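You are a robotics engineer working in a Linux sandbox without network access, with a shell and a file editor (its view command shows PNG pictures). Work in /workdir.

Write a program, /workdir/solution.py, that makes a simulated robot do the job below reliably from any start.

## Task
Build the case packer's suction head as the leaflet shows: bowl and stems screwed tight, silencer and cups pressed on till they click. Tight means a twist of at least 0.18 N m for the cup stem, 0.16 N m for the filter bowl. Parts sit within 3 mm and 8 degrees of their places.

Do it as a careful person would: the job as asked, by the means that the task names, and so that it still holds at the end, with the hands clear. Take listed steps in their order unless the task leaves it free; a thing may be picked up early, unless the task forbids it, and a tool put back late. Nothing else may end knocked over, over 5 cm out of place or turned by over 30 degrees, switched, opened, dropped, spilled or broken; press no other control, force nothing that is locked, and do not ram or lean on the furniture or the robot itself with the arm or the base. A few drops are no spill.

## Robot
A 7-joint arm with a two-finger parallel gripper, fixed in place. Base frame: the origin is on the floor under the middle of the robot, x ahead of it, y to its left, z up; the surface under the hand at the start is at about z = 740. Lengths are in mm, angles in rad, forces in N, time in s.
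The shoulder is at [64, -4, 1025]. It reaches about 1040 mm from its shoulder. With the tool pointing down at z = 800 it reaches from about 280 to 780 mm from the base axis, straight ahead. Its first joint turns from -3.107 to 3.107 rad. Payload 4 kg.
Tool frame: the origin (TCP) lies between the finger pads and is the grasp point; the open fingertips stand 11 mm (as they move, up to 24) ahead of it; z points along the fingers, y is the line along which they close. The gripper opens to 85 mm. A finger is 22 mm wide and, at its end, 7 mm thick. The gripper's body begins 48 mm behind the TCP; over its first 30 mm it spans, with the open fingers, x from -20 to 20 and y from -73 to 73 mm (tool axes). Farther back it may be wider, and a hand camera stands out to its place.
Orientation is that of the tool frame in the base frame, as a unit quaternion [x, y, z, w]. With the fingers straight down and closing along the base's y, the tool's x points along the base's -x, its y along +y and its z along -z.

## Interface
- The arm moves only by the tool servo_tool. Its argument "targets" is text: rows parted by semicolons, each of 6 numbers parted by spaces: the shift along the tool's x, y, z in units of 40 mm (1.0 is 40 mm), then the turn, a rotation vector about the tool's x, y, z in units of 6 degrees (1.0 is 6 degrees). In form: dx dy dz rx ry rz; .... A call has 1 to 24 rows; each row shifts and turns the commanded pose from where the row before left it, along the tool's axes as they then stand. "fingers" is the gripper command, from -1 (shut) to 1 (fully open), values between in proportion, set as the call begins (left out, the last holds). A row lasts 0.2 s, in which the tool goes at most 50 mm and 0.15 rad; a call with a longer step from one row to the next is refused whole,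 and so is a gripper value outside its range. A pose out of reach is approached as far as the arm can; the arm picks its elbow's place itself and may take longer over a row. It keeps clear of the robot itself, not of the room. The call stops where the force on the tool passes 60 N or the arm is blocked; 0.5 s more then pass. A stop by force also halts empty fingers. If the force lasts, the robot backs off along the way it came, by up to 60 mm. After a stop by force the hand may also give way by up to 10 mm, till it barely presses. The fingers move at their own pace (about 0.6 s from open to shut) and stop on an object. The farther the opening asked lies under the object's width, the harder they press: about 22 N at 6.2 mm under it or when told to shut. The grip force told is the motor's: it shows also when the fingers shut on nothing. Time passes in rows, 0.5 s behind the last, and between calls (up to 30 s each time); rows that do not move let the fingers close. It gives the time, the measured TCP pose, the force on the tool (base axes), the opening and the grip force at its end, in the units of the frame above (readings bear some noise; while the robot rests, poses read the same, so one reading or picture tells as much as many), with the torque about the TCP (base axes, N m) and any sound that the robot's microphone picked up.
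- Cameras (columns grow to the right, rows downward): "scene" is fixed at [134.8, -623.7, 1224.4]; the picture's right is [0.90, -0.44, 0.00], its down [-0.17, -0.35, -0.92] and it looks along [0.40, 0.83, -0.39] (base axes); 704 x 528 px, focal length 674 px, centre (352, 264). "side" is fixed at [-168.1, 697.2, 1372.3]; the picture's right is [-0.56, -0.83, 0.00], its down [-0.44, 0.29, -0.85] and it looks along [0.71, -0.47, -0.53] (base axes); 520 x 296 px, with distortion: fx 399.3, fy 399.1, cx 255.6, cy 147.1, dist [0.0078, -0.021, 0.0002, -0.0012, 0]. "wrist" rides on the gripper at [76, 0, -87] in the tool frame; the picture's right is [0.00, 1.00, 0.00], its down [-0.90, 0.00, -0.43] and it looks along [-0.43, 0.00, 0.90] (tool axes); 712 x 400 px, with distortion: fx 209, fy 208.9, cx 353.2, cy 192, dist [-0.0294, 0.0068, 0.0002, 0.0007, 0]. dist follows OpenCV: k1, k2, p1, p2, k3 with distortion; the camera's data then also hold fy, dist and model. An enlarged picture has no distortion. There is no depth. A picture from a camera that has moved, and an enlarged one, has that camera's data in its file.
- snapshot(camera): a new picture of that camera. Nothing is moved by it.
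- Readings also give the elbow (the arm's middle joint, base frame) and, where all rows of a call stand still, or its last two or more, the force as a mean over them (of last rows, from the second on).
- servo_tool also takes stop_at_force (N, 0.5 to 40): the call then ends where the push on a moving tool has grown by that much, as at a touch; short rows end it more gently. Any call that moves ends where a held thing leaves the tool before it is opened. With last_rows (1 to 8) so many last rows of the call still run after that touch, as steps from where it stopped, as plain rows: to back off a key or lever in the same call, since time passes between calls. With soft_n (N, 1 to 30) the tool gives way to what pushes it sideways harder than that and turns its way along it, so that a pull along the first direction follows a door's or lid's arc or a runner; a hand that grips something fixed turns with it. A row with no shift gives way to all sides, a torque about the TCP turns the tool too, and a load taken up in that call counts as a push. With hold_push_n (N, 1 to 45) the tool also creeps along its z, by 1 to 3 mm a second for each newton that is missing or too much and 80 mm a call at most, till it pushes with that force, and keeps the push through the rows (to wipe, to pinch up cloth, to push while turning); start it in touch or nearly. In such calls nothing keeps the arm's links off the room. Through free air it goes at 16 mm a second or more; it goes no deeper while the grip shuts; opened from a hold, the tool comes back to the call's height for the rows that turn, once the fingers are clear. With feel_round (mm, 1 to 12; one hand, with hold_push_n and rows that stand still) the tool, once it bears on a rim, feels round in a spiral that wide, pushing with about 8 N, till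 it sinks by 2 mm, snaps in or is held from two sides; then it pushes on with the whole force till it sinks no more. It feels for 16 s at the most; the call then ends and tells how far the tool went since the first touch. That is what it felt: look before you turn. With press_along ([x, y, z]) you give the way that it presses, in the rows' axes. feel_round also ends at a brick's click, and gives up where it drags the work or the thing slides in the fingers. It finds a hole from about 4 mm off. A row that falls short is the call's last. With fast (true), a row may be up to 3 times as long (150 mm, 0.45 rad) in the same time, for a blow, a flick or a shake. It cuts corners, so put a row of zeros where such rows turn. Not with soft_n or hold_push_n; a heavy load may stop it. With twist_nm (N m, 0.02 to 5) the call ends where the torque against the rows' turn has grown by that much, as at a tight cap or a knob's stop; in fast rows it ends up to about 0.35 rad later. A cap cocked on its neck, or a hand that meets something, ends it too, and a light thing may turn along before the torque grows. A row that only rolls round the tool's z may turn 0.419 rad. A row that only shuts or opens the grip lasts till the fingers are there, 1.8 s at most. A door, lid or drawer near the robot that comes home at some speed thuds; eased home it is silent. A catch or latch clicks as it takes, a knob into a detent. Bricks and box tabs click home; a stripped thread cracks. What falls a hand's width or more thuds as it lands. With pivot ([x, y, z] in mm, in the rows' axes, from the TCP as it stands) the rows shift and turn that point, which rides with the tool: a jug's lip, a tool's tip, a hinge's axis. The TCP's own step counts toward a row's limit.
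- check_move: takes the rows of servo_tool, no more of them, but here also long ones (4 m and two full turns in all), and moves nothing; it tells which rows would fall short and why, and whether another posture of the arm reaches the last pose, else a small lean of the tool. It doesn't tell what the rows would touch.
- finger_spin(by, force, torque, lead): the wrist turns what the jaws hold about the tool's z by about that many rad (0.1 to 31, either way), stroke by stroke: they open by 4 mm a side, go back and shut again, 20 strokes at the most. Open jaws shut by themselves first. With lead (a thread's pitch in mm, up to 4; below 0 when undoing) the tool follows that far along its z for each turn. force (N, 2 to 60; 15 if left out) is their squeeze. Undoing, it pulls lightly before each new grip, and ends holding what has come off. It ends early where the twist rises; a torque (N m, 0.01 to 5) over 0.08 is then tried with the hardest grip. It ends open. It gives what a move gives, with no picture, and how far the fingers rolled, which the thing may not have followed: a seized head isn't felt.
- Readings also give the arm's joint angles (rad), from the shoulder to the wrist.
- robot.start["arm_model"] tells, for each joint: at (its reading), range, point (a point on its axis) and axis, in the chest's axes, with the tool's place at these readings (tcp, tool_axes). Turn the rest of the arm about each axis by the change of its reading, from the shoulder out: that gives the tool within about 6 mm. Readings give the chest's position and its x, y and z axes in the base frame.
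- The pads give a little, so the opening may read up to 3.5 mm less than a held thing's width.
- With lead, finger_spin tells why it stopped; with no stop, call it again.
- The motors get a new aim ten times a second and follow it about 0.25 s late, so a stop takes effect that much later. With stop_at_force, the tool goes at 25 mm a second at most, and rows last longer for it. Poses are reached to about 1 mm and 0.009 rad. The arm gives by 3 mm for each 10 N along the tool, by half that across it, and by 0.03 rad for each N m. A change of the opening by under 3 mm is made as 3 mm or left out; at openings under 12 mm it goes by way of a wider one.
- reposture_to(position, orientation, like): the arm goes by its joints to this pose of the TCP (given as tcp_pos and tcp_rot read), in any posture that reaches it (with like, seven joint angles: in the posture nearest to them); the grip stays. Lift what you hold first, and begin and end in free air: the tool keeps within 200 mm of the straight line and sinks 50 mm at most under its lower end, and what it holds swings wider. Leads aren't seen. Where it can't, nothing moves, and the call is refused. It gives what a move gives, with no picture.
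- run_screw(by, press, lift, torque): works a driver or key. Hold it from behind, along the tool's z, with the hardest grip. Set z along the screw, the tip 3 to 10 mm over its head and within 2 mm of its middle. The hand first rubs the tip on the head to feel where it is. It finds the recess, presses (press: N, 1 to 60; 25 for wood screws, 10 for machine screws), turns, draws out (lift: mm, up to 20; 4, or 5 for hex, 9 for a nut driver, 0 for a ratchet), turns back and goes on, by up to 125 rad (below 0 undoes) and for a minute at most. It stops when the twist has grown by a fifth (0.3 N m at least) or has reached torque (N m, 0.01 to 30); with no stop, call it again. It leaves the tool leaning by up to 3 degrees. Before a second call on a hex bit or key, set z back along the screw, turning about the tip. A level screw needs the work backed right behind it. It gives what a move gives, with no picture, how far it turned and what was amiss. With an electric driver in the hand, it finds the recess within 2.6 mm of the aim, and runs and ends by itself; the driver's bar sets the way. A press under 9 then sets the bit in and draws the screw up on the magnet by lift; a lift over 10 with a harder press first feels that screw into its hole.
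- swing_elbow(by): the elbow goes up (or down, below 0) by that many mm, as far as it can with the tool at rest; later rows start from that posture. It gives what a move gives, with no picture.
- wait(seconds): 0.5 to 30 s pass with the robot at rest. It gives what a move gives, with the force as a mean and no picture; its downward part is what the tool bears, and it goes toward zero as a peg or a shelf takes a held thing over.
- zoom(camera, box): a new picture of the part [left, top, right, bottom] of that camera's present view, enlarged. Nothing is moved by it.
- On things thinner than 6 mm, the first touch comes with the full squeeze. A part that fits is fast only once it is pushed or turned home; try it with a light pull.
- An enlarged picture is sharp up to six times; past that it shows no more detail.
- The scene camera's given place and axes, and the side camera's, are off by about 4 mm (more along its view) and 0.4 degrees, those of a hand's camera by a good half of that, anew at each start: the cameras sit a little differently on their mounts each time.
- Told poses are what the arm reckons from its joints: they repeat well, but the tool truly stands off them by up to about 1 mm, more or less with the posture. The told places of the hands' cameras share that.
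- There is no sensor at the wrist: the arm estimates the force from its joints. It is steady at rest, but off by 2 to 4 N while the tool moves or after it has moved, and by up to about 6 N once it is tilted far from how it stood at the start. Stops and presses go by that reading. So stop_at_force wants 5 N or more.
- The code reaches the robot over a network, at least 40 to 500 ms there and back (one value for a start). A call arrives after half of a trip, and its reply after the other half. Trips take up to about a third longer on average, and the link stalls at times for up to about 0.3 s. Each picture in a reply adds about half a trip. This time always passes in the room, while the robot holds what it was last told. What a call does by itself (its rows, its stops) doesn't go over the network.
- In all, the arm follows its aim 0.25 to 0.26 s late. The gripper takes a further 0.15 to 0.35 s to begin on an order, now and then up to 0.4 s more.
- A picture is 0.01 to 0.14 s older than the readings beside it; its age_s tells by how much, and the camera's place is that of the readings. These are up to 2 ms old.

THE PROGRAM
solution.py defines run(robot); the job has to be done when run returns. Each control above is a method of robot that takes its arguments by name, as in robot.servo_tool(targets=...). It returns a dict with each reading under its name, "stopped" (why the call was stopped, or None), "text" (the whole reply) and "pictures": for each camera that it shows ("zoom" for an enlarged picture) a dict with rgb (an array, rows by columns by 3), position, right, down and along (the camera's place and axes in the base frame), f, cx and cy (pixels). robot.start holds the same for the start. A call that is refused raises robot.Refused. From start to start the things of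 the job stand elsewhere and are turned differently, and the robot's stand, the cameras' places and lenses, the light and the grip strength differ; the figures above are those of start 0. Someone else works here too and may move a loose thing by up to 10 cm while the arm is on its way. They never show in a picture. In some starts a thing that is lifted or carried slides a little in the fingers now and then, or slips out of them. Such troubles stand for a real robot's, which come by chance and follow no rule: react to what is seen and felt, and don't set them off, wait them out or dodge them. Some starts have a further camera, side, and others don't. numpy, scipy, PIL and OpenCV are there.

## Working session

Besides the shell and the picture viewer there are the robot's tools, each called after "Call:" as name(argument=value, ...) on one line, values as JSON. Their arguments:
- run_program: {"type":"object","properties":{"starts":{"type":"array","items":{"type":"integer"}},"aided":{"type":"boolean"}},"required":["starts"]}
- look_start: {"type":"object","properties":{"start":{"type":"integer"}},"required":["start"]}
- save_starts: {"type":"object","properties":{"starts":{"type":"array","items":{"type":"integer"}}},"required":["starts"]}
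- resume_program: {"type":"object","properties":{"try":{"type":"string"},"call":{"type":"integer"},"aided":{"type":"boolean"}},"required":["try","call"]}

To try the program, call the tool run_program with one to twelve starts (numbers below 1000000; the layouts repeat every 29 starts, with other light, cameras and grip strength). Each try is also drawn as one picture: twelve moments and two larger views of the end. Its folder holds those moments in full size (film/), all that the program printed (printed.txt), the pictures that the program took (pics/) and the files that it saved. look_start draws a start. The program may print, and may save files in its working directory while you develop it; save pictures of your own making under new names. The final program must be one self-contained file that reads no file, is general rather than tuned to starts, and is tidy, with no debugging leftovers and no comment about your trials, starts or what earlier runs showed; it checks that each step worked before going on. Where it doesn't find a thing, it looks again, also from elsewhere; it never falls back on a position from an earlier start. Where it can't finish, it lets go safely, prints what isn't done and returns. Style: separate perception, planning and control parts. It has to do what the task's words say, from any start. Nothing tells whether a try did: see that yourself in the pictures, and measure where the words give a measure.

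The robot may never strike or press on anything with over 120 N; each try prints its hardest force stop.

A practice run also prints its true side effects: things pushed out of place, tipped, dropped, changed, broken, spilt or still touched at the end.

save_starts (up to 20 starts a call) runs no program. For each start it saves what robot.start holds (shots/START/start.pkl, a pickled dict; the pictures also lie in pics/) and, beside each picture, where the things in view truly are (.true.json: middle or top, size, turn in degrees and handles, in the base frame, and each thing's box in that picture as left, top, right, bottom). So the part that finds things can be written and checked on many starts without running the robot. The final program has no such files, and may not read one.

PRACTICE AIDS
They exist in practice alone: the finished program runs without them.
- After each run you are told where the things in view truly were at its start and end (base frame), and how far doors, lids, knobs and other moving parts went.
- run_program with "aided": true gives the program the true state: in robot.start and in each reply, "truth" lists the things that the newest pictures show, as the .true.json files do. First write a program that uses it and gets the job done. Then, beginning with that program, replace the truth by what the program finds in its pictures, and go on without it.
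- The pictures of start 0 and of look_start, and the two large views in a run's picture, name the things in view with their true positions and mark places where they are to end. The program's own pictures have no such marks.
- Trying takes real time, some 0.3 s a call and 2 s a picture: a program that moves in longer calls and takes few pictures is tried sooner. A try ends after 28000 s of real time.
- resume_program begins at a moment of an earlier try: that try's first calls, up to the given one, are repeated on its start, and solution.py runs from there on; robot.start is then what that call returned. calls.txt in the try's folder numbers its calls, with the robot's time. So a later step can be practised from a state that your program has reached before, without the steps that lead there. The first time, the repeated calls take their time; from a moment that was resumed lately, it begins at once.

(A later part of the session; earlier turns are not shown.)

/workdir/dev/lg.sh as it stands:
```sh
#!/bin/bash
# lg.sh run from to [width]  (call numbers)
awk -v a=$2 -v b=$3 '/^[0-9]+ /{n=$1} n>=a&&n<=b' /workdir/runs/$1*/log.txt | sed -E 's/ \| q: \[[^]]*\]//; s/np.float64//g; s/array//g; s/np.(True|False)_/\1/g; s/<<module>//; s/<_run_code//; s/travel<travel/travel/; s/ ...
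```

Call:
run_program(starts=[26,28,55,57,27,54,51,49,50,52,53,56])

```text
start 26: the program ran to its end; ended at 2017 s after 643 calls; force stops 0; side effects: none; picture: runs/034_start26/film.png
truly, at the start (base frame, mm): spacer ring middle [494.0, -99.0, 744.0], turned -52.0 degrees; dust strainer middle [347.0, -622.0, 749.0], turned -10.0 degrees; spacer ring middle [815.0, -413.0, 744.0], turned -166.0 degrees; dust strainer middle [270.0, -476.0, 749.0], turned -137.0 degrees; spacer ring middle [681.0, -247.0, 744.0], turned 92.0 degrees; dust strainer middle [255.0, -588.0, 749.0], turned 41.0 degrees; spacer ring middle [364.0, -268.0, 744.0], turned -117.0 degrees; dust strainer middle [318.0, -548.0, 749.0], turned -57.0 degrees; filter element middle [685.0, -156.0, 758.0], turned 38.0 degrees; cup stem middle [629.0, -452.0, 752.0], turned -108.0 degrees; suction cup middle [115.0, -575.0, 759.0], turned -25.0 degrees; cup stem middle [730.0, -87.0, 752.0], turned -132.0 degrees; suction cup middle [215.0, -680.0, 759.0], turned 143.0 degrees; cup stem middle [708.0, -354.0, 752.0], turned -57.0 degrees; suction cup middle [325.0, -357.0, 759.0], turned 137.0 degrees; cup stem middle [774.0, -204.0, 752.0], turned 14.0 degrees
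truly, at the end (base frame, mm): spacer ring middle [398.0, -453.0, 792.0], turned -31.0 degrees; dust strainer middle [399.0, -452.0, 847.0], turned 3.0 degrees; spacer ring middle [459.0, -514.0, 792.0], turned 121.0 degrees; dust strainer middle [584.0, -388.0, 847.0], turned -107.0 degrees; spacer ring middle [584.0, -389.0, 792.0], turned 118.0 degrees; dust strainer middle [460.0, -513.0, 847.0], turned 61.0 degrees; spacer ring middle [524.0, -328.0, 792.0], turned -170.0 degrees; dust strainer middle [523.0, -328.0, 847.0], turned -28.0 degrees; filter element middle [511.0, -401.0, 806.0], turned 10.0 degrees; cup stem middle [584.0, -389.0, 821.0], turned -138.0 degrees; suction cup middle [523.0, -328.0, 852.0], turned 33.0 degrees; cup stem middle [523.0, -328.0, 821.0], turned -167.0 degrees; suction cup middle [584.0, -389.0, 852.0], turned 179.0 degrees; cup stem middle [399.0, -452.0, 821.0], turned -138.0 degrees; suction cup middle [399.0, -452.0, 852.0], turned 34.0 degrees; cup stem middle [460.0, -513.0, 821.0], turned -23.0 degrees
[204] Setback: the part slipped in the fingers.
[228] Setback: the part slipped in the fingers.
[271] Setback: the part slipped in the fingers.
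[340] Setback: the part slipped in the fingers.
[352] Setback: the part slipped in the fingers.
[419] Setback: the cup stem has moved in the fingers.
[505] Setback: the part slipped in the fingers.
[643] The suction head is built.
real 1774 s, cpu 146 s

start 28: the program ran to its end; ended at 1958 s after 760 calls; force stops 0; side effects: none; picture: runs/034_start28/film.png
truly, at the start (base frame, mm): spacer ring middle [740.0, 63.0, 744.0], turned -61.0 degrees; spacer ring middle [746.0, -141.0, 744.0], turned -29.0 degrees; dust strainer middle [756.0, -338.0, 749.0], turned -28.0 degrees; spacer ring middle [436.0, -158.0, 744.0], turned 89.0 degrees; dust strainer middle [831.0, -519.0, 749.0], turned -87.0 degrees; spacer ring middle [620.0, -28.0, 744.0], turned 21.0 degrees; dust strainer middle [562.0, -248.0, 749.0], turned -86.0 degrees; filter element middle [550.0, -85.0, 758.0], turned 60.0 degrees; cup stem middle [809.0, 182.0, 752.0], turned -180.0 degrees; suction cup middle [811.0, -634.0, 759.0], turned -154.0 degrees; cup stem middle [529.0, 260.0, 752.0], turned 50.0 degrees; suction cup middle [469.0, -403.0, 759.0], turned 20.0 degrees; cup stem middle [752.0, -37.0, 752.0], turned 103.0 degrees; suction cup middle [481.0, -217.0, 759.0], turned 12.0 degrees; cup stem middle [691.0, 169.0, 752.0], turned 47.0 degrees; suction cup middle [670.0, -408.0, 759.0], turned -156.0 degrees
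truly, at the end (base frame, mm): spacer ring middle [688.0, -112.0, 792.0], turned -19.0 degrees; dust strainer middle [602.0, -288.0, 847.0], turned -112.0 degrees; spacer ring middle [688.0, -289.0, 792.0], turned -57.0 degrees; dust strainer middle [601.0, -112.0, 847.0], turned -43.0 degrees; spacer ring middle [602.0, -113.0, 792.0], turned 69.0 degrees; dust strainer middle [687.0, -288.0, 847.0], turned -78.0 degrees; spacer ring middle [601.0, -289.0, 792.0], turned 117.0 degrees; dust strainer middle [688.0, -112.0, 847.0], turned -69.0 degrees; filter element middle [645.0, -173.0, 806.0], turned 55.0 degrees; cup stem middle [688.0, -288.0, 821.0], turned 54.0 degrees; suction cup middle [688.0, -288.0, 852.0], turned -133.0 degrees; cup stem middle [602.0, -112.0, 821.0], turned 65.0 degrees; suction cup middle [688.0, -112.0, 852.0], turned 55.0 degrees; cup stem middle [688.0, -112.0, 821.0], turned 83.0 degrees; suction cup middle [602.0, -112.0, 852.0], turned 24.0 degrees; cup stem middle [602.0, -288.0, 821.0], turned 51.0 degrees
[760] The suction head is built.
real 1907 s, cpu 253 s

start 55: the program ran to its end; ended at 2062 s after 532 calls; force stops 0; side effects: none; picture: runs/034_start55/film.png
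truly, at the start (base frame, mm): spacer ring middle [494.0, -99.0, 744.0], turned -52.0 degrees; dust strainer middle [347.0, -622.0, 749.0], turned -10.0 degrees; spacer ring middle [815.0, -413.0, 744.0], turned -166.0 degrees; dust strainer middle [270.0, -476.0, 749.0], turned -137.0 degrees; spacer ring middle [681.0, -248.0, 744.0], turned 92.0 degrees; dust strainer middle [255.0, -588.0, 749.0], turned 41.0 degrees; spacer ring middle [364.0, -268.0, 744.0], turned -117.0 degrees; dust strainer middle [318.0, -548.0, 749.0], turned -57.0 degrees; filter element middle [685.0, -156.0, 758.0], turned 38.0 degrees; cup stem middle [629.0, -452.0, 752.0], turned -108.0 degrees; suction cup middle [115.0, -575.0, 759.0], turned -25.0 degrees; cup stem middle [730.0, -88.0, 752.0], turned -132.0 degrees; suction cup middle [214.0, -680.0, 759.0], turned 143.0 degrees; cup stem middle [708.0, -354.0, 752.0], turned -57.0 degrees; suction cup middle [325.0, -357.0, 759.0], turned 137.0 degrees; cup stem middle [774.0, -204.0, 752.0], turned 14.0 degrees
truly, at the end (base frame, mm): spacer ring middle [399.0, -453.0, 792.0], turned -33.0 degrees; dust strainer middle [399.0, -452.0, 847.0], turned 9.0 degrees; spacer ring middle [459.0, -514.0, 792.0], turned 119.0 degrees; spacer ring middle [585.0, -389.0, 792.0], turned 115.0 degrees; dust strainer middle [459.0, -514.0, 847.0], turned 62.0 degrees; spacer ring middle [522.0, -328.0, 792.0], turned -169.0 degrees; dust strainer middle [523.0, -328.0, 847.0], turned -27.0 degrees; filter element middle [511.0, -402.0, 806.0], turned 10.0 degrees; cup stem middle [584.0, -389.0, 821.0], turned -139.0 degrees; suction cup middle [584.0, -389.0, 852.0], turned 26.0 degrees; cup stem middle [523.0, -328.0, 821.0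], turned -153.0 degrees; suction cup middle [399.0, -453.0, 852.0], turned 163.0 degrees; cup stem middle [399.0, -453.0, 821.0], turned -157.0 degrees; suction cup middle [523.0, -328.0, 852.0], turned 153.0 degrees; cup stem middle [460.0, -513.0, 821.0], turned 28.0 degrees; suction cup middle [460.0, -513.0, 852.0], turned 58.0 degrees
[224] Setback: the cup stem did not come tight.
[465] Setback: the part slipped in the fingers.
[532] The suction head is built.
real 1795 s, cpu 116 s

start 57: the program ran to its end; ended at 1640 s after 567 calls; force stops 0; side effects: none; picture: runs/034_start57/film.png
truly, at the start (base frame, mm): spacer ring middle [740.0, 63.0, 744.0], turned -61.0 degrees; spacer ring middle [746.0, -141.0, 744.0], turned -29.0 degrees; dust strainer middle [756.0, -338.0, 749.0], turned -28.0 degrees; spacer ring middle [436.0, -158.0, 744.0], turned 89.0 degrees; dust strainer middle [831.0, -519.0, 749.0], turned -87.0 degrees; spacer ring middle [620.0, -28.0, 744.0], turned 21.0 degrees; dust strainer middle [562.0, -248.0, 749.0], turned -86.0 degrees; filter element middle [550.0, -85.0, 758.0], turned 60.0 degrees; cup stem middle [809.0, 182.0, 752.0], turned -180.0 degrees; suction cup middle [811.0, -634.0, 759.0], turned -154.0 degrees; cup stem middle [529.0, 260.0, 752.0], turned 50.0 degrees; suction cup middle [469.0, -403.0, 759.0], turned 20.0 degrees; cup stem middle [752.0, -37.0, 752.0], turned 103.0 degrees; suction cup middle [481.0, -217.0, 759.0], turned 12.0 degrees; cup stem middle [691.0, 169.0, 752.0], turned 47.0 degrees; suction cup middle [670.0, -408.0, 759.0], turned -156.0 degrees
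truly, at the end (base frame, mm): spacer ring middle [687.0, -112.0, 792.0], turned -18.0 degrees; dust strainer middle [688.0, -289.0, 847.0], turned -109.0 degrees; spacer ring middle [688.0, -288.0, 792.0], turned -72.0 degrees; dust strainer middle [602.0, -288.0, 847.0], turned -60.0 degrees; spacer ring middle [603.0, -113.0, 792.0], turned 69.0 degrees; dust strainer middle [688.0, -112.0, 847.0], turned -64.0 degrees; spacer ring middle [602.0, -288.0, 792.0], turned 118.0 degrees; dust strainer middle [601.0, -112.0, 847.0], turned -87.0 degrees; filter element middle [645.0, -172.0, 806.0], turned 38.0 degrees; cup stem middle [688.0, -288.0, 821.0], turned 54.0 degrees; suction cup middle [688.0, -288.0, 852.0], turned -132.0 degrees; cup stem middle [602.0, -112.0, 821.0], turned 66.0 degrees; suction cup middle [688.0, -112.0, 852.0], turned 56.0 degrees; cup stem middle [688.0, -112.0, 821.0], turned 83.0 degrees; suction cup middle [602.0, -112.0, 852.0], turned 27.0 degrees; cup stem middle [602.0, -288.0, 821.0], turned 50.0 degrees
[567] The suction head is built.
real 1578 s, cpu 150 s

start 27: the program ran to its end; ended at 1480 s after 501 calls; force stops 0; side effects: none; picture: runs/034_start27/film.png
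truly, at the start (base frame, mm): spacer ring middle [661.0, 36.0, 744.0], turned 42.0 degrees; dust strainer middle [744.0, -202.0, 749.0], turned -8.0 degrees; spacer ring middle [717.0, 189.0, 744.0], turned 172.0 degrees; dust strainer middle [428.0, -221.0, 749.0], turned 164.0 degrees; spacer ring middle [486.0, -190.0, 744.0], turned -81.0 degrees; dust strainer middle [601.0, -390.0, 749.0], turned 56.0 degrees; spacer ring middle [560.0, -16.0, 744.0], turned 25.0 degrees; filter element middle [378.0, 42.0, 758.0], turned 118.0 degrees; cup stem middle [448.0, -133.0, 752.0], turned 34.0 degrees; suction cup middle [650.0, -424.0, 759.0], turned -171.0 degrees; cup stem middle [621.0, 217.0, 752.0], turned 44.0 degrees; suction cup middle [482.0, -276.0, 759.0], turned -41.0 degrees; cup stem middle [752.0, -1.0, 752.0], turned 151.0 degrees; suction cup middle [599.0, -491.0, 759.0], turned 17.0 degrees; cup stem middle [652.0, 298.0, 752.0], turned -63.0 degrees; suction cup middle [757.0, -382.0, 759.0], turned -107.0 degrees
truly, at the end (base frame, mm): spacer ring middle [688.0, -61.0, 792.0], turned 91.0 degrees; dust strainer middle [602.0, -238.0, 847.0], turned -46.0 degrees; spacer ring middle [603.0, -238.0, 792.0], turned -154.0 degrees; dust strainer middle [689.0, -62.0, 847.0], turned -171.0 degrees; spacer ring middle [603.0, -63.0, 792.0], turned -108.0 degrees; dust strainer middle [603.0, -62.0, 847.0], turned 86.0 degrees; spacer ring middle [688.0, -239.0, 792.0], turned 22.0 degrees; dust strainer middle [688.0, -238.0, 847.0], turned 129.0 degrees; filter element middle [646.0, -122.0, 806.0], turned 97.0 degrees; cup stem middle [688.0, -62.0, 821.0], turned 89.0 degrees; suction cup middle [688.0, -62.0, 852.0], turned -149.0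 degrees; cup stem middle [602.0, -238.0, 821.0], turned 59.0 degrees; suction cup middle [602.0, -62.0, 852.0], turned -10.0 degrees; cup stem middle [688.0, -238.0, 821.0], turned 57.0 degrees; suction cup middle [602.0, -238.0, 852.0], turned 39.0 degrees; cup stem middle [602.0, -62.0, 821.0], turned -107.0 degrees
[501] The suction head is built.
real 1423 s, cpu 131 s

start 54: the program ran to its end; ended at 1424 s after 496 calls; force stops 0; side effects: none; picture: runs/034_start54/film.png
truly, at the start (base frame, mm): spacer ring middle [504.0, 145.0, 744.0], turned 33.0 degrees; dust strainer middle [552.0, -382.0, 749.0], turned -91.0 degrees; spacer ring middle [397.0, 207.0, 744.0], turned 3.0 degrees; dust strainer middle [445.0, -250.0, 749.0], turned -27.0 degrees; spacer ring middle [573.0, 75.0, 744.0], turned 149.0 degrees; dust strainer middle [763.0, -561.0, 749.0], turned 90.0 degrees; spacer ring middle [562.0, 247.0, 744.0], turned 56.0 degrees; dust strainer middle [351.0, -292.0, 749.0], turned -43.0 degrees; filter element middle [638.0, 123.0, 758.0], turned -2.0 degrees; cup stem middle [600.0, 183.0, 752.0], turned 33.0 degrees; suction cup middle [371.0, -238.0, 759.0], turned 174.0 degrees; cup stem middle [658.0, 354.0, 752.0], turned 167.0 degrees; suction cup middle [375.0, -498.0, 759.0], turned -8.0 degrees; cup stem middle [489.0, 40.0, 752.0], turned 90.0 degrees; suction cup middle [650.0, -357.0, 759.0], turned -155.0 degrees; cup stem middle [750.0, 272.0, 752.0], turned -42.0 degrees
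truly, at the end (base frame, mm): spacer ring middle [552.0, -13.0, 792.0], turned -32.0 degrees; dust strainer middle [552.0, -188.0, 847.0], turned -75.0 degrees; spacer ring middle [637.0, -189.0, 792.0], turned -78.0 degrees; dust strainer middle [553.0, -12.0, 847.0], turned 5.0 degrees; spacer ring middle [552.0, -188.0, 792.0], turned 164.0 degrees; dust strainer middle [638.0, -189.0, 847.0], turned 111.0 degrees; spacer ring middle [639.0, -12.0, 792.0], turned 73.0 degrees; dust strainer middle [638.0, -13.0, 847.0], turned 1.0 degrees; filter element middle [595.0, -73.0, 806.0], turned -22.0 degrees; cup stem middle [638.0, -12.0, 821.0], turned 77.0 degrees; suction cup middle [638.0, -12.0, 852.0], turned -147.0 degrees; cup stem middle [638.0, -188.0, 821.0], turned -122.0 degrees; suction cup middle [638.0, -188.0, 852.0], turned 31.0 degrees; cup stem middle [552.0, -188.0, 821.0], turned 58.0 degrees; suction cup middle [552.0, -188.0, 852.0], turned -143.0 degrees; cup stem middle [552.0, -12.0, 821.0], turned -104.0 degrees
[496] The suction head is built.
real 1342 s, cpu 116 s

start 51: the program ran to its end; ended at 1760 s after 664 calls; force stops 0; side effects: none; picture: runs/034_start51/film.png
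truly, at the start (base frame, mm): spacer ring middle [487.0, 159.0, 744.0], turned 58.0 degrees; dust strainer middle [486.0, -408.0, 749.0], turned -135.0 degrees; spacer ring middle [618.0, 408.0, 744.0], turned 115.0 degrees; spacer ring middle [484.0, 95.0, 744.0], turned 55.0 degrees; dust strainer middle [507.0, 238.0, 749.0], turned -84.0 degrees; spacer ring middle [532.0, 487.0, 744.0], turned 156.0 degrees; dust strainer middle [512.0, 52.0, 749.0], turned 18.0 degrees; filter element middle [605.0, 586.0, 758.0], turned 61.0 degrees; cup stem middle [531.0, 383.0, 752.0], turned -84.0 degrees; suction cup middle [500.0, -69.0, 759.0], turned 135.0 degrees; cup stem middle [403.0, 140.0, 752.0], turned 144.0 degrees; suction cup middle [504.0, -272.0, 759.0], turned -139.0 degrees; cup stem middle [674.0, 364.0, 752.0], turned -5.0 degrees; suction cup middle [678.0, -335.0, 759.0], turned 142.0 degrees; cup stem middle [533.0, 324.0, 752.0], turned 157.0 degrees; suction cup middle [864.0, -189.0, 759.0], turned -114.0 degrees
truly, at the end (base frame, mm): spacer ring middle [553.0, 188.0, 792.0], turned -18.0 degrees; dust strainer middle [552.0, 188.0, 847.0], turned -67.0 degrees; spacer ring middle [639.0, 11.0, 792.0], turned 34.0 degrees; dust strainer middle [638.0, 11.0, 847.0], turned -73.0 degrees; spacer ring middle [639.0, 188.0, 792.0], turned 120.0 degrees; dust strainer middle [638.0, 188.0, 847.0], turned -49.0 degrees; spacer ring middle [553.0, 12.0, 792.0], turned 156.0 degrees; dust strainer middle [552.0, 12.0, 847.0], turned 12.0 degrees; filter element middle [595.0, 127.0, 806.0], turned 27.0 degrees; cup stem middle [552.0, 12.0, 821.0], turned -100.0 degrees; suction cup middle [552.0, 188.0, 852.0], turned -174.0 degrees; cup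 stem middle [638.0, 12.0, 821.0], turned -29.0 degrees; suction cup middle [638.0, 188.0, 852.0], turned -90.0 degrees; cup stem middle [552.0, 188.0, 821.0], turned -139.0 degrees; suction cup middle [638.0, 12.0, 852.0], turned 56.0 degrees; cup stem middle [638.0, 188.0, 821.0], turned 129.0 degrees
[212] Setback: the part slipped in the fingers.
[444] Setback: the part slipped in the fingers.
[489] Setback: the part slipped in the fingers.
[532] Setback: the part slipped in the fingers.
[664] The suction head is built.
real 1766 s, cpu 234 s

start 49: the program ran to its end; ended at 1597 s after 548 calls; force stops 0; side effects: none; picture: runs/034_start49/film.png
truly, at the start (base frame, mm): spacer ring middle [482.0, 220.0, 744.0], turned 121.0 degrees; dust strainer middle [706.0, -481.0, 749.0], turned -3.0 degrees; spacer ring middle [551.0, 92.0, 744.0], turned -45.0 degrees; dust strainer middle [577.0, -364.0, 749.0], turned 178.0 degrees; spacer ring middle [521.0, 38.0, 744.0], turned 52.0 degrees; dust strainer middle [629.0, -341.0, 749.0], turned -97.0 degrees; spacer ring middle [771.0, -96.0, 744.0], turned -87.0 degrees; dust strainer middle [499.0, -316.0, 749.0], turned 116.0 degrees; filter element middle [766.0, -159.0, 758.0], turned -27.0 degrees; cup stem middle [693.0, 84.0, 752.0], turned -2.0 degrees; suction cup middle [449.0, -161.0, 759.0], turned -40.0 degrees; cup stem middle [554.0, -74.0, 752.0], turned 5.0 degrees; suction cup middle [793.0, -263.0, 759.0], turned 28.0 degrees; cup stem middle [712.0, -3.0, 752.0], turned -113.0 degrees; suction cup middle [432.0, -269.0, 759.0], turned 39.0 degrees; cup stem middle [617.0, 187.0, 752.0], turned 66.0 degrees
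truly, at the end (base frame, mm): spacer ring middle [601.0, -238.0, 792.0], turned 144.0 degrees; dust strainer middle [688.0, -238.0, 847.0], turned 13.0 degrees; spacer ring middle [689.0, -62.0, 792.0], turned -2.0 degrees; dust strainer middle [602.0, -238.0, 847.0], turned -170.0 degrees; spacer ring middle [603.0, -62.0, 792.0], turned -6.0 degrees; dust strainer middle [602.0, -62.0, 847.0], turned -72.0 degrees; spacer ring middle [688.0, -237.0, 792.0], turned -129.0 degrees; dust strainer middle [689.0, -62.0, 847.0], turned 146.0 degrees; filter element middle [645.0, -122.0, 806.0], turned -26.0 degrees; cup stem middle [688.0, -62.0, 821.0], turned -106.0 degrees; suction cup middle [602.0, -62.0, 852.0], turned -24.0 degrees; cup stem middle [688.0, -238.0, 821.0], turned 62.0 degrees; suction cup middle [688.0, -238.0, 852.0], turned 52.0 degrees; cup stem middle [602.0, -238.0, 821.0], turned 52.0 degrees; suction cup middle [688.0, -62.0, 852.0], turned 73.0 degrees; cup stem middle [602.0, -62.0, 821.0], turned 102.0 degrees
[548] The suction head is built.
real 1440 s, cpu 129 s

start 50: the program ran to its end; ended at 1839 s after 650 calls; force stops 0; side effects: none; picture: runs/034_start50/film.png
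truly, at the start (base frame, mm): spacer ring middle [714.0, -175.0, 744.0], turned 57.0 degrees; dust strainer middle [463.0, -684.0, 749.0], turned -127.0 degrees; spacer ring middle [635.0, 195.0, 744.0], turned 113.0 degrees; dust strainer middle [429.0, -391.0, 749.0], turned -4.0 degrees; spacer ring middle [823.0, 158.0, 744.0], turned -39.0 degrees; dust strainer middle [724.0, -281.0, 749.0], turned 144.0 degrees; spacer ring middle [427.0, 138.0, 744.0], turned 132.0 degrees; dust strainer middle [512.0, -63.0, 749.0], turned 89.0 degrees; filter element middle [700.0, -45.0, 758.0], turned 67.0 degrees; cup stem middle [549.0, 65.0, 752.0], turned -103.0 degrees; suction cup middle [657.0, -355.0, 759.0], turned -160.0 degrees; cup stem middle [598.0, -5.0, 752.0], turned 178.0 degrees; suction cup middle [364.0, -479.0, 759.0], turned 129.0 degrees; cup stem middle [461.0, -69.0, 752.0], turned 110.0 degrees; suction cup middle [449.0, -246.0, 759.0], turned 146.0 degrees; cup stem middle [523.0, 191.0, 752.0], turned 96.0 degrees
truly, at the end (base frame, mm): spacer ring middle [552.0, -112.0, 792.0], turned 29.0 degrees; dust strainer middle [639.0, -288.0, 847.0], turned -94.0 degrees; spacer ring middle [551.0, -288.0, 792.0], turned 141.0 degrees; dust strainer middle [551.0, -112.0, 847.0], turned 31.0 degrees; spacer ring middle [639.0, -288.0, 792.0], turned -90.0 degrees; dust strainer middle [552.0, -289.0, 847.0], turned 139.0 degrees; spacer ring middle [638.0, -111.0, 792.0], turned 159.0 degrees; dust strainer middle [638.0, -112.0, 847.0], turned 161.0 degrees; filter element middle [596.0, -172.0, 806.0], turned 53.0 degrees; cup stem middle [552.0, -288.0, 821.0], turned -61.0 degrees; suction cup middle [638.0, -288.0, 852.0], turned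 -140.0 degrees; cup stem middle [638.0, -112.0, 821.0], turned 12.0 degrees; suction cup middle [552.0, -288.0, 852.0], turned 155.0 degrees; cup stem middle [638.0, -288.0, 821.0], turned 32.0 degrees; suction cup middle [638.0, -112.0, 852.0], turned 169.0 degrees; cup stem middle [552.0, -112.0, 821.0], turned 64.0 degrees
[138] Setback: the part slipped in the fingers.
[286] Setback: the part slipped in the fingers.
[366] Setback: the cup stem did not come tight.
[465] Setback: the part slipped in the fingers.
[650] The suction head is built.
real 1792 s, cpu 232 s

start 52: the program ran to its end; ended at 1716 s after 612 calls; force stops 0; side effects: none; picture: runs/034_start52/film.png
truly, at the start (base frame, mm): spacer ring middle [497.0, 139.0, 744.0], turned 9.0 degrees; dust strainer middle [611.0, 3.0, 749.0], turned -155.0 degrees; spacer ring middle [476.0, 313.0, 744.0], turned 88.0 degrees; dust strainer middle [457.0, 79.0, 749.0], turned 76.0 degrees; spacer ring middle [676.0, 297.0, 744.0], turned 117.0 degrees; dust strainer middle [616.0, -72.0, 749.0], turned -90.0 degrees; spacer ring middle [341.0, 306.0, 744.0], turned -50.0 degrees; dust strainer middle [486.0, -282.0, 749.0], turned 178.0 degrees; filter element middle [575.0, 512.0, 758.0], turned 20.0 degrees; cup stem middle [382.0, 456.0, 752.0], turned 173.0 degrees; suction cup middle [491.0, -200.0, 759.0], turned -149.0 degrees; cup stem middle [535.0, 733.0, 752.0], turned 73.0 degrees; suction cup middle [679.0, -272.0, 759.0], turned -27.0 degrees; cup stem middle [474.0, 524.0, 752.0], turned -75.0 degrees; suction cup middle [330.0, 114.0, 759.0], turned 125.0 degrees; cup stem middle [528.0, 385.0, 752.0], turned -118.0 degrees
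truly, at the end (base frame, mm): spacer ring middle [552.0, 112.0, 792.0], turned 48.0 degrees; dust strainer middle [552.0, 288.0, 847.0], turned -125.0 degrees; spacer ring middle [552.0, 288.0, 792.0], turned 6.0 degrees; dust strainer middle [638.0, 113.0, 847.0], turned 90.0 degrees; spacer ring middle [639.0, 112.0, 792.0], turned 58.0 degrees; dust strainer middle [638.0, 288.0, 847.0], turned -56.0 degrees; spacer ring middle [639.0, 288.0, 792.0], turned -67.0 degrees; dust strainer middle [551.0, 112.0, 847.0], turned -135.0 degrees; filter element middle [596.0, 228.0, 806.0], turned -2.0 degrees; cup stem middle [552.0, 288.0, 821.0], turned 114.0 degrees; suction cup middle [552.0, 112.0, 852.0], turned -113.0 degrees; cup stem middle [638.0, 112.0, 821.0], turned 96.0 degrees; suction cup middle [638.0, 112.0, 852.0], turned 11.0 degrees; cup stem middle [638.0, 288.0, 821.0], turned -18.0 degrees; suction cup middle [638.0, 288.0, 852.0], turned 131.0 degrees; cup stem middle [552.0, 112.0, 821.0], turned -88.0 degrees
[230] Setback: the spacer ring has moved in the fingers.
[270] Setback: the part slipped in the fingers.
[334] Setback: the part slipped in the fingers.
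[420] Setback: the part slipped in the fingers.
[612] The suction head is built.
real 1683 s, cpu 168 s

start 53: the program ran to its end; ended at 1490 s after 511 calls; force stops 0; side effects: none; picture: runs/034_start53/film.png
truly, at the start (base frame, mm): spacer ring middle [464.0, -84.0, 744.0], turned 156.0 degrees; dust strainer middle [612.0, -192.0, 749.0], turned 103.0 degrees; spacer ring middle [659.0, 297.0, 744.0], turned 38.0 degrees; dust strainer middle [392.0, 35.0, 749.0], turned -93.0 degrees; spacer ring middle [585.0, 375.0, 744.0], turned -21.0 degrees; dust strainer middle [721.0, -15.0, 749.0], turned 97.0 degrees; spacer ring middle [677.0, 159.0, 744.0], turned 4.0 degrees; dust strainer middle [742.0, 27.0, 749.0], turned -85.0 degrees; filter element middle [705.0, 90.0, 758.0], turned 152.0 degrees; cup stem middle [403.0, 231.0, 752.0], turned -164.0 degrees; suction cup middle [612.0, -415.0, 759.0], turned 85.0 degrees; cup stem middle [736.0, 259.0, 752.0], turned -86.0 degrees; suction cup middle [303.0, -161.0, 759.0], turned -149.0 degrees; cup stem middle [822.0, 342.0, 752.0], turned -70.0 degrees; suction cup middle [537.0, -205.0, 759.0], turned -57.0 degrees; cup stem middle [497.0, 79.0, 752.0], turned -138.0 degrees
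truly, at the end (base frame, mm): spacer ring middle [552.0, 87.0, 792.0], turned 118.0 degrees; dust strainer middle [553.0, 88.0, 847.0], turned 133.0 degrees; spacer ring middle [553.0, -88.0, 792.0], turned 61.0 degrees; dust strainer middle [639.0, 88.0, 847.0], turned -90.0 degrees; spacer ring middle [639.0, -89.0, 792.0], turned -111.0 degrees; dust strainer middle [553.0, -88.0, 847.0], turned 89.0 degrees; spacer ring middle [639.0, 88.0, 792.0], turned 45.0 degrees; dust strainer middle [638.0, -88.0, 847.0], turned -52.0 degrees; filter element middle [596.0, 28.0, 806.0], turned 147.0 degrees; cup stem middle [638.0, 88.0, 821.0], turned 86.0 degrees; suction cup middle [552.0, -88.0, 852.0], turned 110.0 degrees; cup stem middle [552.0, 88.0, 821.0], turned -52.0 degrees; suction cup middle [638.0, 88.0, 852.0], turned -105.0 degrees; cup stem middle [638.0, -88.0, 821.0], turned -129.0 degrees; suction cup middle [552.0, 88.0, 852.0], turned -26.0 degrees; cup stem middle [552.0, -88.0, 821.0], turned -114.0 degrees
[511] The suction head is built.
real 1442 s, cpu 121 s

start 56: the program ran to its end; ended at 1537 s after 547 calls; force stops 0; side effects: none; picture: runs/034_start56/film.png
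truly, at the start (base frame, mm): spacer ring middle [661.0, 36.0, 744.0], turned 42.0 degrees; spacer ring middle [717.0, 189.0, 744.0], turned 172.0 degrees; dust strainer middle [428.0, -221.0, 749.0], turned 164.0 degrees; spacer ring middle [486.0, -190.0, 744.0], turned -81.0 degrees; dust strainer middle [601.0, -390.0, 749.0], turned 56.0 degrees; spacer ring middle [560.0, -16.0, 744.0], turned 25.0 degrees; filter element middle [378.0, 42.0, 758.0], turned 118.0 degrees; cup stem middle [448.0, -133.0, 752.0], turned 34.0 degrees; suction cup middle [650.0, -424.0, 759.0], turned -171.0 degrees; cup stem middle [621.0, 217.0, 752.0], turned 44.0 degrees; suction cup middle [482.0, -276.0, 759.0], turned -41.0 degrees; cup stem middle [752.0, -1.0, 752.0], turned 151.0 degrees; suction cup middle [599.0, -491.0, 759.0], turned 17.0 degrees; cup stem middle [652.0, 298.0, 752.0], turned -63.0 degrees; suction cup middle [757.0, -382.0, 759.0], turned -107.0 degrees; filter bowl middle [459.0, 8.0, 765.0], turned 51.0 degrees
truly, at the end (base frame, mm): spacer ring middle [688.0, -62.0, 792.0], turned 90.0 degrees; dust strainer middle [603.0, -238.0, 847.0], turned -45.0 degrees; spacer ring middle [688.0, -238.0, 792.0], turned 95.0 degrees; dust strainer middle [688.0, -62.0, 847.0], turned -171.0 degrees; spacer ring middle [603.0, -62.0, 792.0], turned -109.0 degrees; dust strainer middle [603.0, -62.0, 847.0], turned 100.0 degrees; spacer ring middle [602.0, -237.0, 792.0], turned 109.0 degrees; dust strainer middle [688.0, -239.0, 847.0], turned 128.0 degrees; filter element middle [645.0, -123.0, 806.0], turned 97.0 degrees; cup stem middle [688.0, -62.0, 821.0], turned 75.0 degrees; suction cup middle [688.0, -62.0, 852.0], turned -150.0 degrees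; cup stem middle [602.0, -238.0, 821.0], turned 56.0 degrees; suction cup middle [602.0, -62.0, 852.0], turned -7.0 degrees; cup stem middle [688.0, -238.0, 821.0], turned 61.0 degrees; suction cup middle [602.0, -238.0, 852.0], turned 39.0 degrees; cup stem middle [602.0, -62.0, 821.0], turned -112.0 degrees
[447] Setback: the part slipped in the fingers.
[547] The suction head is built.
real 1443 s, cpu 132 s
```

```bash
cd /workdir; cat dev/audit.py; python3 dev/audit.py 034
```

```text
import sys,glob,re
for r in sorted(glob.glob(f'/workdir/runs/{sys.argv[1]}_start*')):
    ev='';rise=None;out=[];fmax=0
    for l in open(r+'/log.txt'):
        m=re.search(r'F: \[([^]]*)\]',l)
        if m: fmax=max(fmax,sum(float(x)**2 for x in m[1].split(','))**.5)
        if re.match(r'\d+ ',l):
            for w,c in (('snap','S'),('pop','P'),('thud','d'),('crack','X')):
                if re.search(r'(heard: [^|]*|pic \d+ .*)'+w,l): ev+=c
            if ' finge' in l[:12]: ev+='T' if 'rose to' in l else 'H' if 'too hard' in l else '.' if 'stopped' not in l else '?'
        m=re.search(r'examine rise (\S+)',l)
        if m: rise=m[1]
        m=re.search(r'DONE (\w+ )?(\w+) \(',l)
        if m:
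            if m[2] in('bowl','silencer','stem','cup') or ev: out.append('%s:%s(%s)'%(m[2][:2],ev,rise))
            ev=''
    print(r[-2:],'F%.0f'%fmax,' '.join(out))
26 F14 bo:.T(-1.7) si:S(-1.0) st:..T(-0.8) st:..T(-1.1) st:d.T(-1.0) st:.T(-0.9) cu:dS(-0.8) cu:S(-0.5) cu:S(0.1) cu:S(0.5)
27 F13 bo:.T(-0.1) si:S(1.3) st:.T(0.1) st:.T(0.2) st:.T(-0.3) st:.T(0.2) cu:S(0.7) cu:S(0.0) cu:S(0.4) cu:S(1.0)
28 F21 bo:.T(0.6) si:S(0.6) st:.T(0.1) st:.T(0.2) st:.T(0.4) st:.T(0.6) cu:S(0.4) cu:S(0.2) cu:S(0.5) cu:S(-0.3)
49 F22 bo:.T(-0.7) si:S(-0.0) st:.T(-1.0) st:.T(-0.8) st:.T(-0.6) st:.T(-0.5) cu:S(0.1) cu:S(-0.3) cu:S(0.2) cu:S(-0.3)
50 F13 bo:.T(-0.2) si:dS(0.6) st:.T(-0.5) st:d.T(-0.1) st:??????.T(-0.6) st:.T(0.1) cu:S(0.4) cu:S(-0.8) cu:S(0.0) cu:S(0.1)
51 F13 bo:.T(0.2) si:S(-0.1) st:..T(0.6) st:.T(0.2) st:.T(0.5) st:.T(0.5) cu:S(0.1) cu:S(-0.1) cu:S(0.2) cu:S(0.6)
52 F14 bo:.T(0.6) si:S(0.8) st:.T(0.4) st:d.T(0.2) st:.T(0.5) st:..T(0.4) cu:S(0.4) cu:S(1.0) cu:S(0.9) cu:S(1.2)
53 F21 bo:.T(0.1) si:S(-0.2) st:.T(-0.2) st:..T(-0.1) st:..T(-0.3) st:.T(0.3) cu:S(-0.3) cu:S(-0.1) cu:S(-0.3) cu:S(-0.3)
54 F22 bo:.T(0.6) si:S(1.3) st:.T(0.3) st:.T(0.3) st:.T(0.1) st:.T(0.2) cu:S(0.8) cu:S(-0.3) cu:S(0.3) cu:S(1.0)
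55 F21 bo:.T(-0.5) si:S(0.6) st:....??T(-0.7) st:...T(-0.5) st:..T(-0.5) st:.T(-0.2) cu:S(0.0) cu:S(-0.4) cu:S(-0.6) cu:S(0.4)
56 F12 bo:.T(-0.6) si:S(-0.3) st:.T(-0.6) st:.T(-0.3) st:.T(-0.7) st:.T(0.1) cu:S(1.1) cu:S(0.1) cu:S(0.0) cu:S(0.6)
57 F21 bo:.T(-0.4) si:S(-0.5) st:.T(-0.8) st:.T(-0.2) st:.T(-0.7) st:.T(-0.5) cu:S(-0.1) cu:S(-0.3) cu:S(-0.0) cu:S(0.1)
```

```bash
cd /workdir; dev/lg.sh 034_start55 208 240 330 | grep -v "^ fit"
```

```text
208 servo travel<close_in {'fingers': -0.01 'n': 8} 535.7 | [495.2 -161.6 828.6] | F: [-0.4 -0.5 1.0] | w: 42.4 | g: 0.0
209 zoom close_in<fetch pic 73 
210 servo creep<reach {saf: 8.0 'n': 13} 540.6 | [494.1 -161.4 769.6] | F: [0.6 -1.3 1.4] | w: 42.4 | g: 0.0
211 servo grip<grasp {'fingers': -1.0 'n': 1} 542.8 | [494.1 -161.6 769.3] | F: [0.6 -1.2 1.3] | w: 26.0 | g: 21.5
212 servo take<fetch {'n': 3} 544.3 | [493.1 -161.6 829.0] | F: [0.2 -0.1 -1.4] | w: 26.0 | g: 21.4
213 zoom measure_held<take pic 74 
 measure_held True held [-0.26 0.28 4.3 ] [ 0.01 0. -1. ]
214 servo travel<align {'n': 7} 547.9 | [522.9 -328.6 876.7] | F: [0.0 -0.3 -1.2] | w: 26.0 | g: 21.8
215 zoom align pic 75 
 measure_held True held [-0.26 0.29 4.3 ] [ 0.01 0. -1. ]
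 adjust_plate (([ 490.37 -421.03]) (45.0) '' (1.0))
 site_offset [-0.52 0.03 0. ]
216 servo creep<lower {saf: 8.0 'n': 8} 551.7 | [523.4 -328.5 843.6] | F: [-0.6 0.2 0.7] | w: 26.0 | g: 22.1
217 servo lower<insert {saf: 6.0 'n': 10} 554.6 | [523.8 -328.7 831.4] | F: [0.2 1.3 2.8] | w: 26.0 | g: 21.6
 lower foot 14.1
218 finge spin<screw {'by': 31.0 'force': 20 'torque': 0.3 'lead': 1.5} 617.2 | [522.8 -327.9 828.5] | F: [2.0 -0.3 0.7] | w: 39.2 | g: 0.0 | fingers rolled: 15.708 | strokes: 6
219 finge spin<screw {'by': 31.0 'force': 20 'torque': 0.3 'lead': 1.5} 678.2 | [524.7 -328.9 826.9] | F: [0.6 -0.6 -0.6] | w: 40.0 | g: 0.0 | fingers rolled: 12.566 | strokes: 5
220 finge spin<screw {'by': 31.0 'force': 20 'torque': 0.3 'lead': 1.5} 749.7 | [523.1 -327.7 827.8] | F: [-0.6 -0.9 0.4] | w: 40.0 | g: 0.0 | fingers rolled: 9.442 | strokes: 8
221 finge spin<screw {'by': 31.0 'force': 20 'torque': 0.25 'lead': 1.5} 810.5 | [523.5 -327.6 828.2] | F: [0.1 -0.2 -0.2] | w: 39.2 | g: 0.0 | fingers rolled: 3.491 | strokes: 8
222 finge spin<screw {'by': 31.0 'force': 20 'torque': 0.25 'lead': 1.5} 827.2 | [515.6 -305.3 815.8] | F: [-0.9 0.1 0.3] | w: 0.0 | g: 17.8 | fingers rolled: 0.0 | strokes: 0 | stopped: the grip shut on nothing
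223 finge spin<screw {'by': 31.0 'force': 20 'torque': 0.22 'lead': 1.5} 829.6 | [515.6 -305.3 815.8] | F: [-0.8 0.2 0.1] | w: 0.0 | g: 17.9 | fingers rolled: 0.0 | strokes: 0 | stopped: the jaws are shut and hold nothing
224 servo unwind<screw {'n': 1} 830.8 | [512.5 -304.6 815.4] | F: [-6.4 1.8 0.2] | w: 0.0 | g: 17.6
## call 224 Setback: the stem did not come tight.
225 wait wait<resume {'seconds': 2.0} 833.7 | [512.6 -304.6 815.4] | F: [-5.9 1.9 -0.2] | w: 0.0 | g: 18.1
226 servo travel<revisit {'fingers': 0.08 'n': 4} 835.5 | [525.6 -328.2 902.2] | F: [0.6 0.1 -0.2] | w: 46.4 | g: 0.1
227 servo travel<revisit {saf: 10.0 'n': 1} 836.6 | [523.0 -329.2 900.8] | F: [0.9 -0.3 0.5] | w: 46.4 | g: 0.0
228 zoom examine<revisit pic 76 
 examine rise -0.4
229 servo creep<reach {saf: 8.0 'n': 16} 842.1 | [522.4 -328.1 825.5] | F: [0.7 0.2 0.8] | w: 46.4 | g: 0.0
230 servo grip<grasp {'fingers': -1.0 'n': 1} 844.2 | [522.9 -327.8 825.9] | F: [0.6 0.2 0.9] | w: 25.2 | g: 21.6
231 finge spin<screw {'by': 31.0 'force': 20 'torque': 0.3 'lead': 1.5} 865.6 | [523.6 -328.4 826.3] | F: [0.5 0.4 1.5] | w: 38.4 | g: 0.1 | fingers rolled: 2.775 | strokes: 3 | stopped: the twist at the wrist rose to the torque asked for
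232 servo unwind<screw {'n': 8} 868.8 | [523.7 -328.7 826.0] | F: [-0.8 0.0 0.2] | w: 38.4 | g: 0.0
233 servo grip<release {'fingers': -0.18 'n': 1} 870.4 | [523.8 -328.3 826.7] | F: [-0.8 0.0 0.1] | w: 35.6 | g: 0.1
234 servo confirm<fasten {'n': 3} 871.9 | [523.6 -329.1 891.2] | F: [0.4 0.5 0.3] | w: 35.6 | g: 0.1
235 zoom examine<confirm pic 77 
 examine rise -0.7
 work_through DONE stem (88.0 43.0) t=872 real=848
 choose stem [ 708. -355. 753.] yaw-140 roll -99 tilt 32 lean -60 end 0 slack 16 aside 0
236 servo travel<close_in {'fingers': -0.01 'n': 17} 878.1 | [690.0 -369.5 805.8] | F: [-0.8 -1.9 1.6] | w: 42.4 | g: 0.1
237 zoom close_in<fetch pic 78 
 choose stem [ 629. -453. 753.] yaw160 roll 20 tilt -12 lean -12 end 0 slack 16 aside 0
238 servo travel<close_in {'fingers': -0.01 'n': 21} 885.0 | [628.4 -453.1 806.7] | F: [-2.4 0.1 0.6] | w: 42.4 | g: 0.1
239 zoom close_in<fetch pic 79 
240 servo creep<reach {saf: 8.0 'n': 8} 888.9 | [635.3 -453.9 769.4] | F: [1.4 -0.1 1.6] | w: 42.4 | g: 0.0
```

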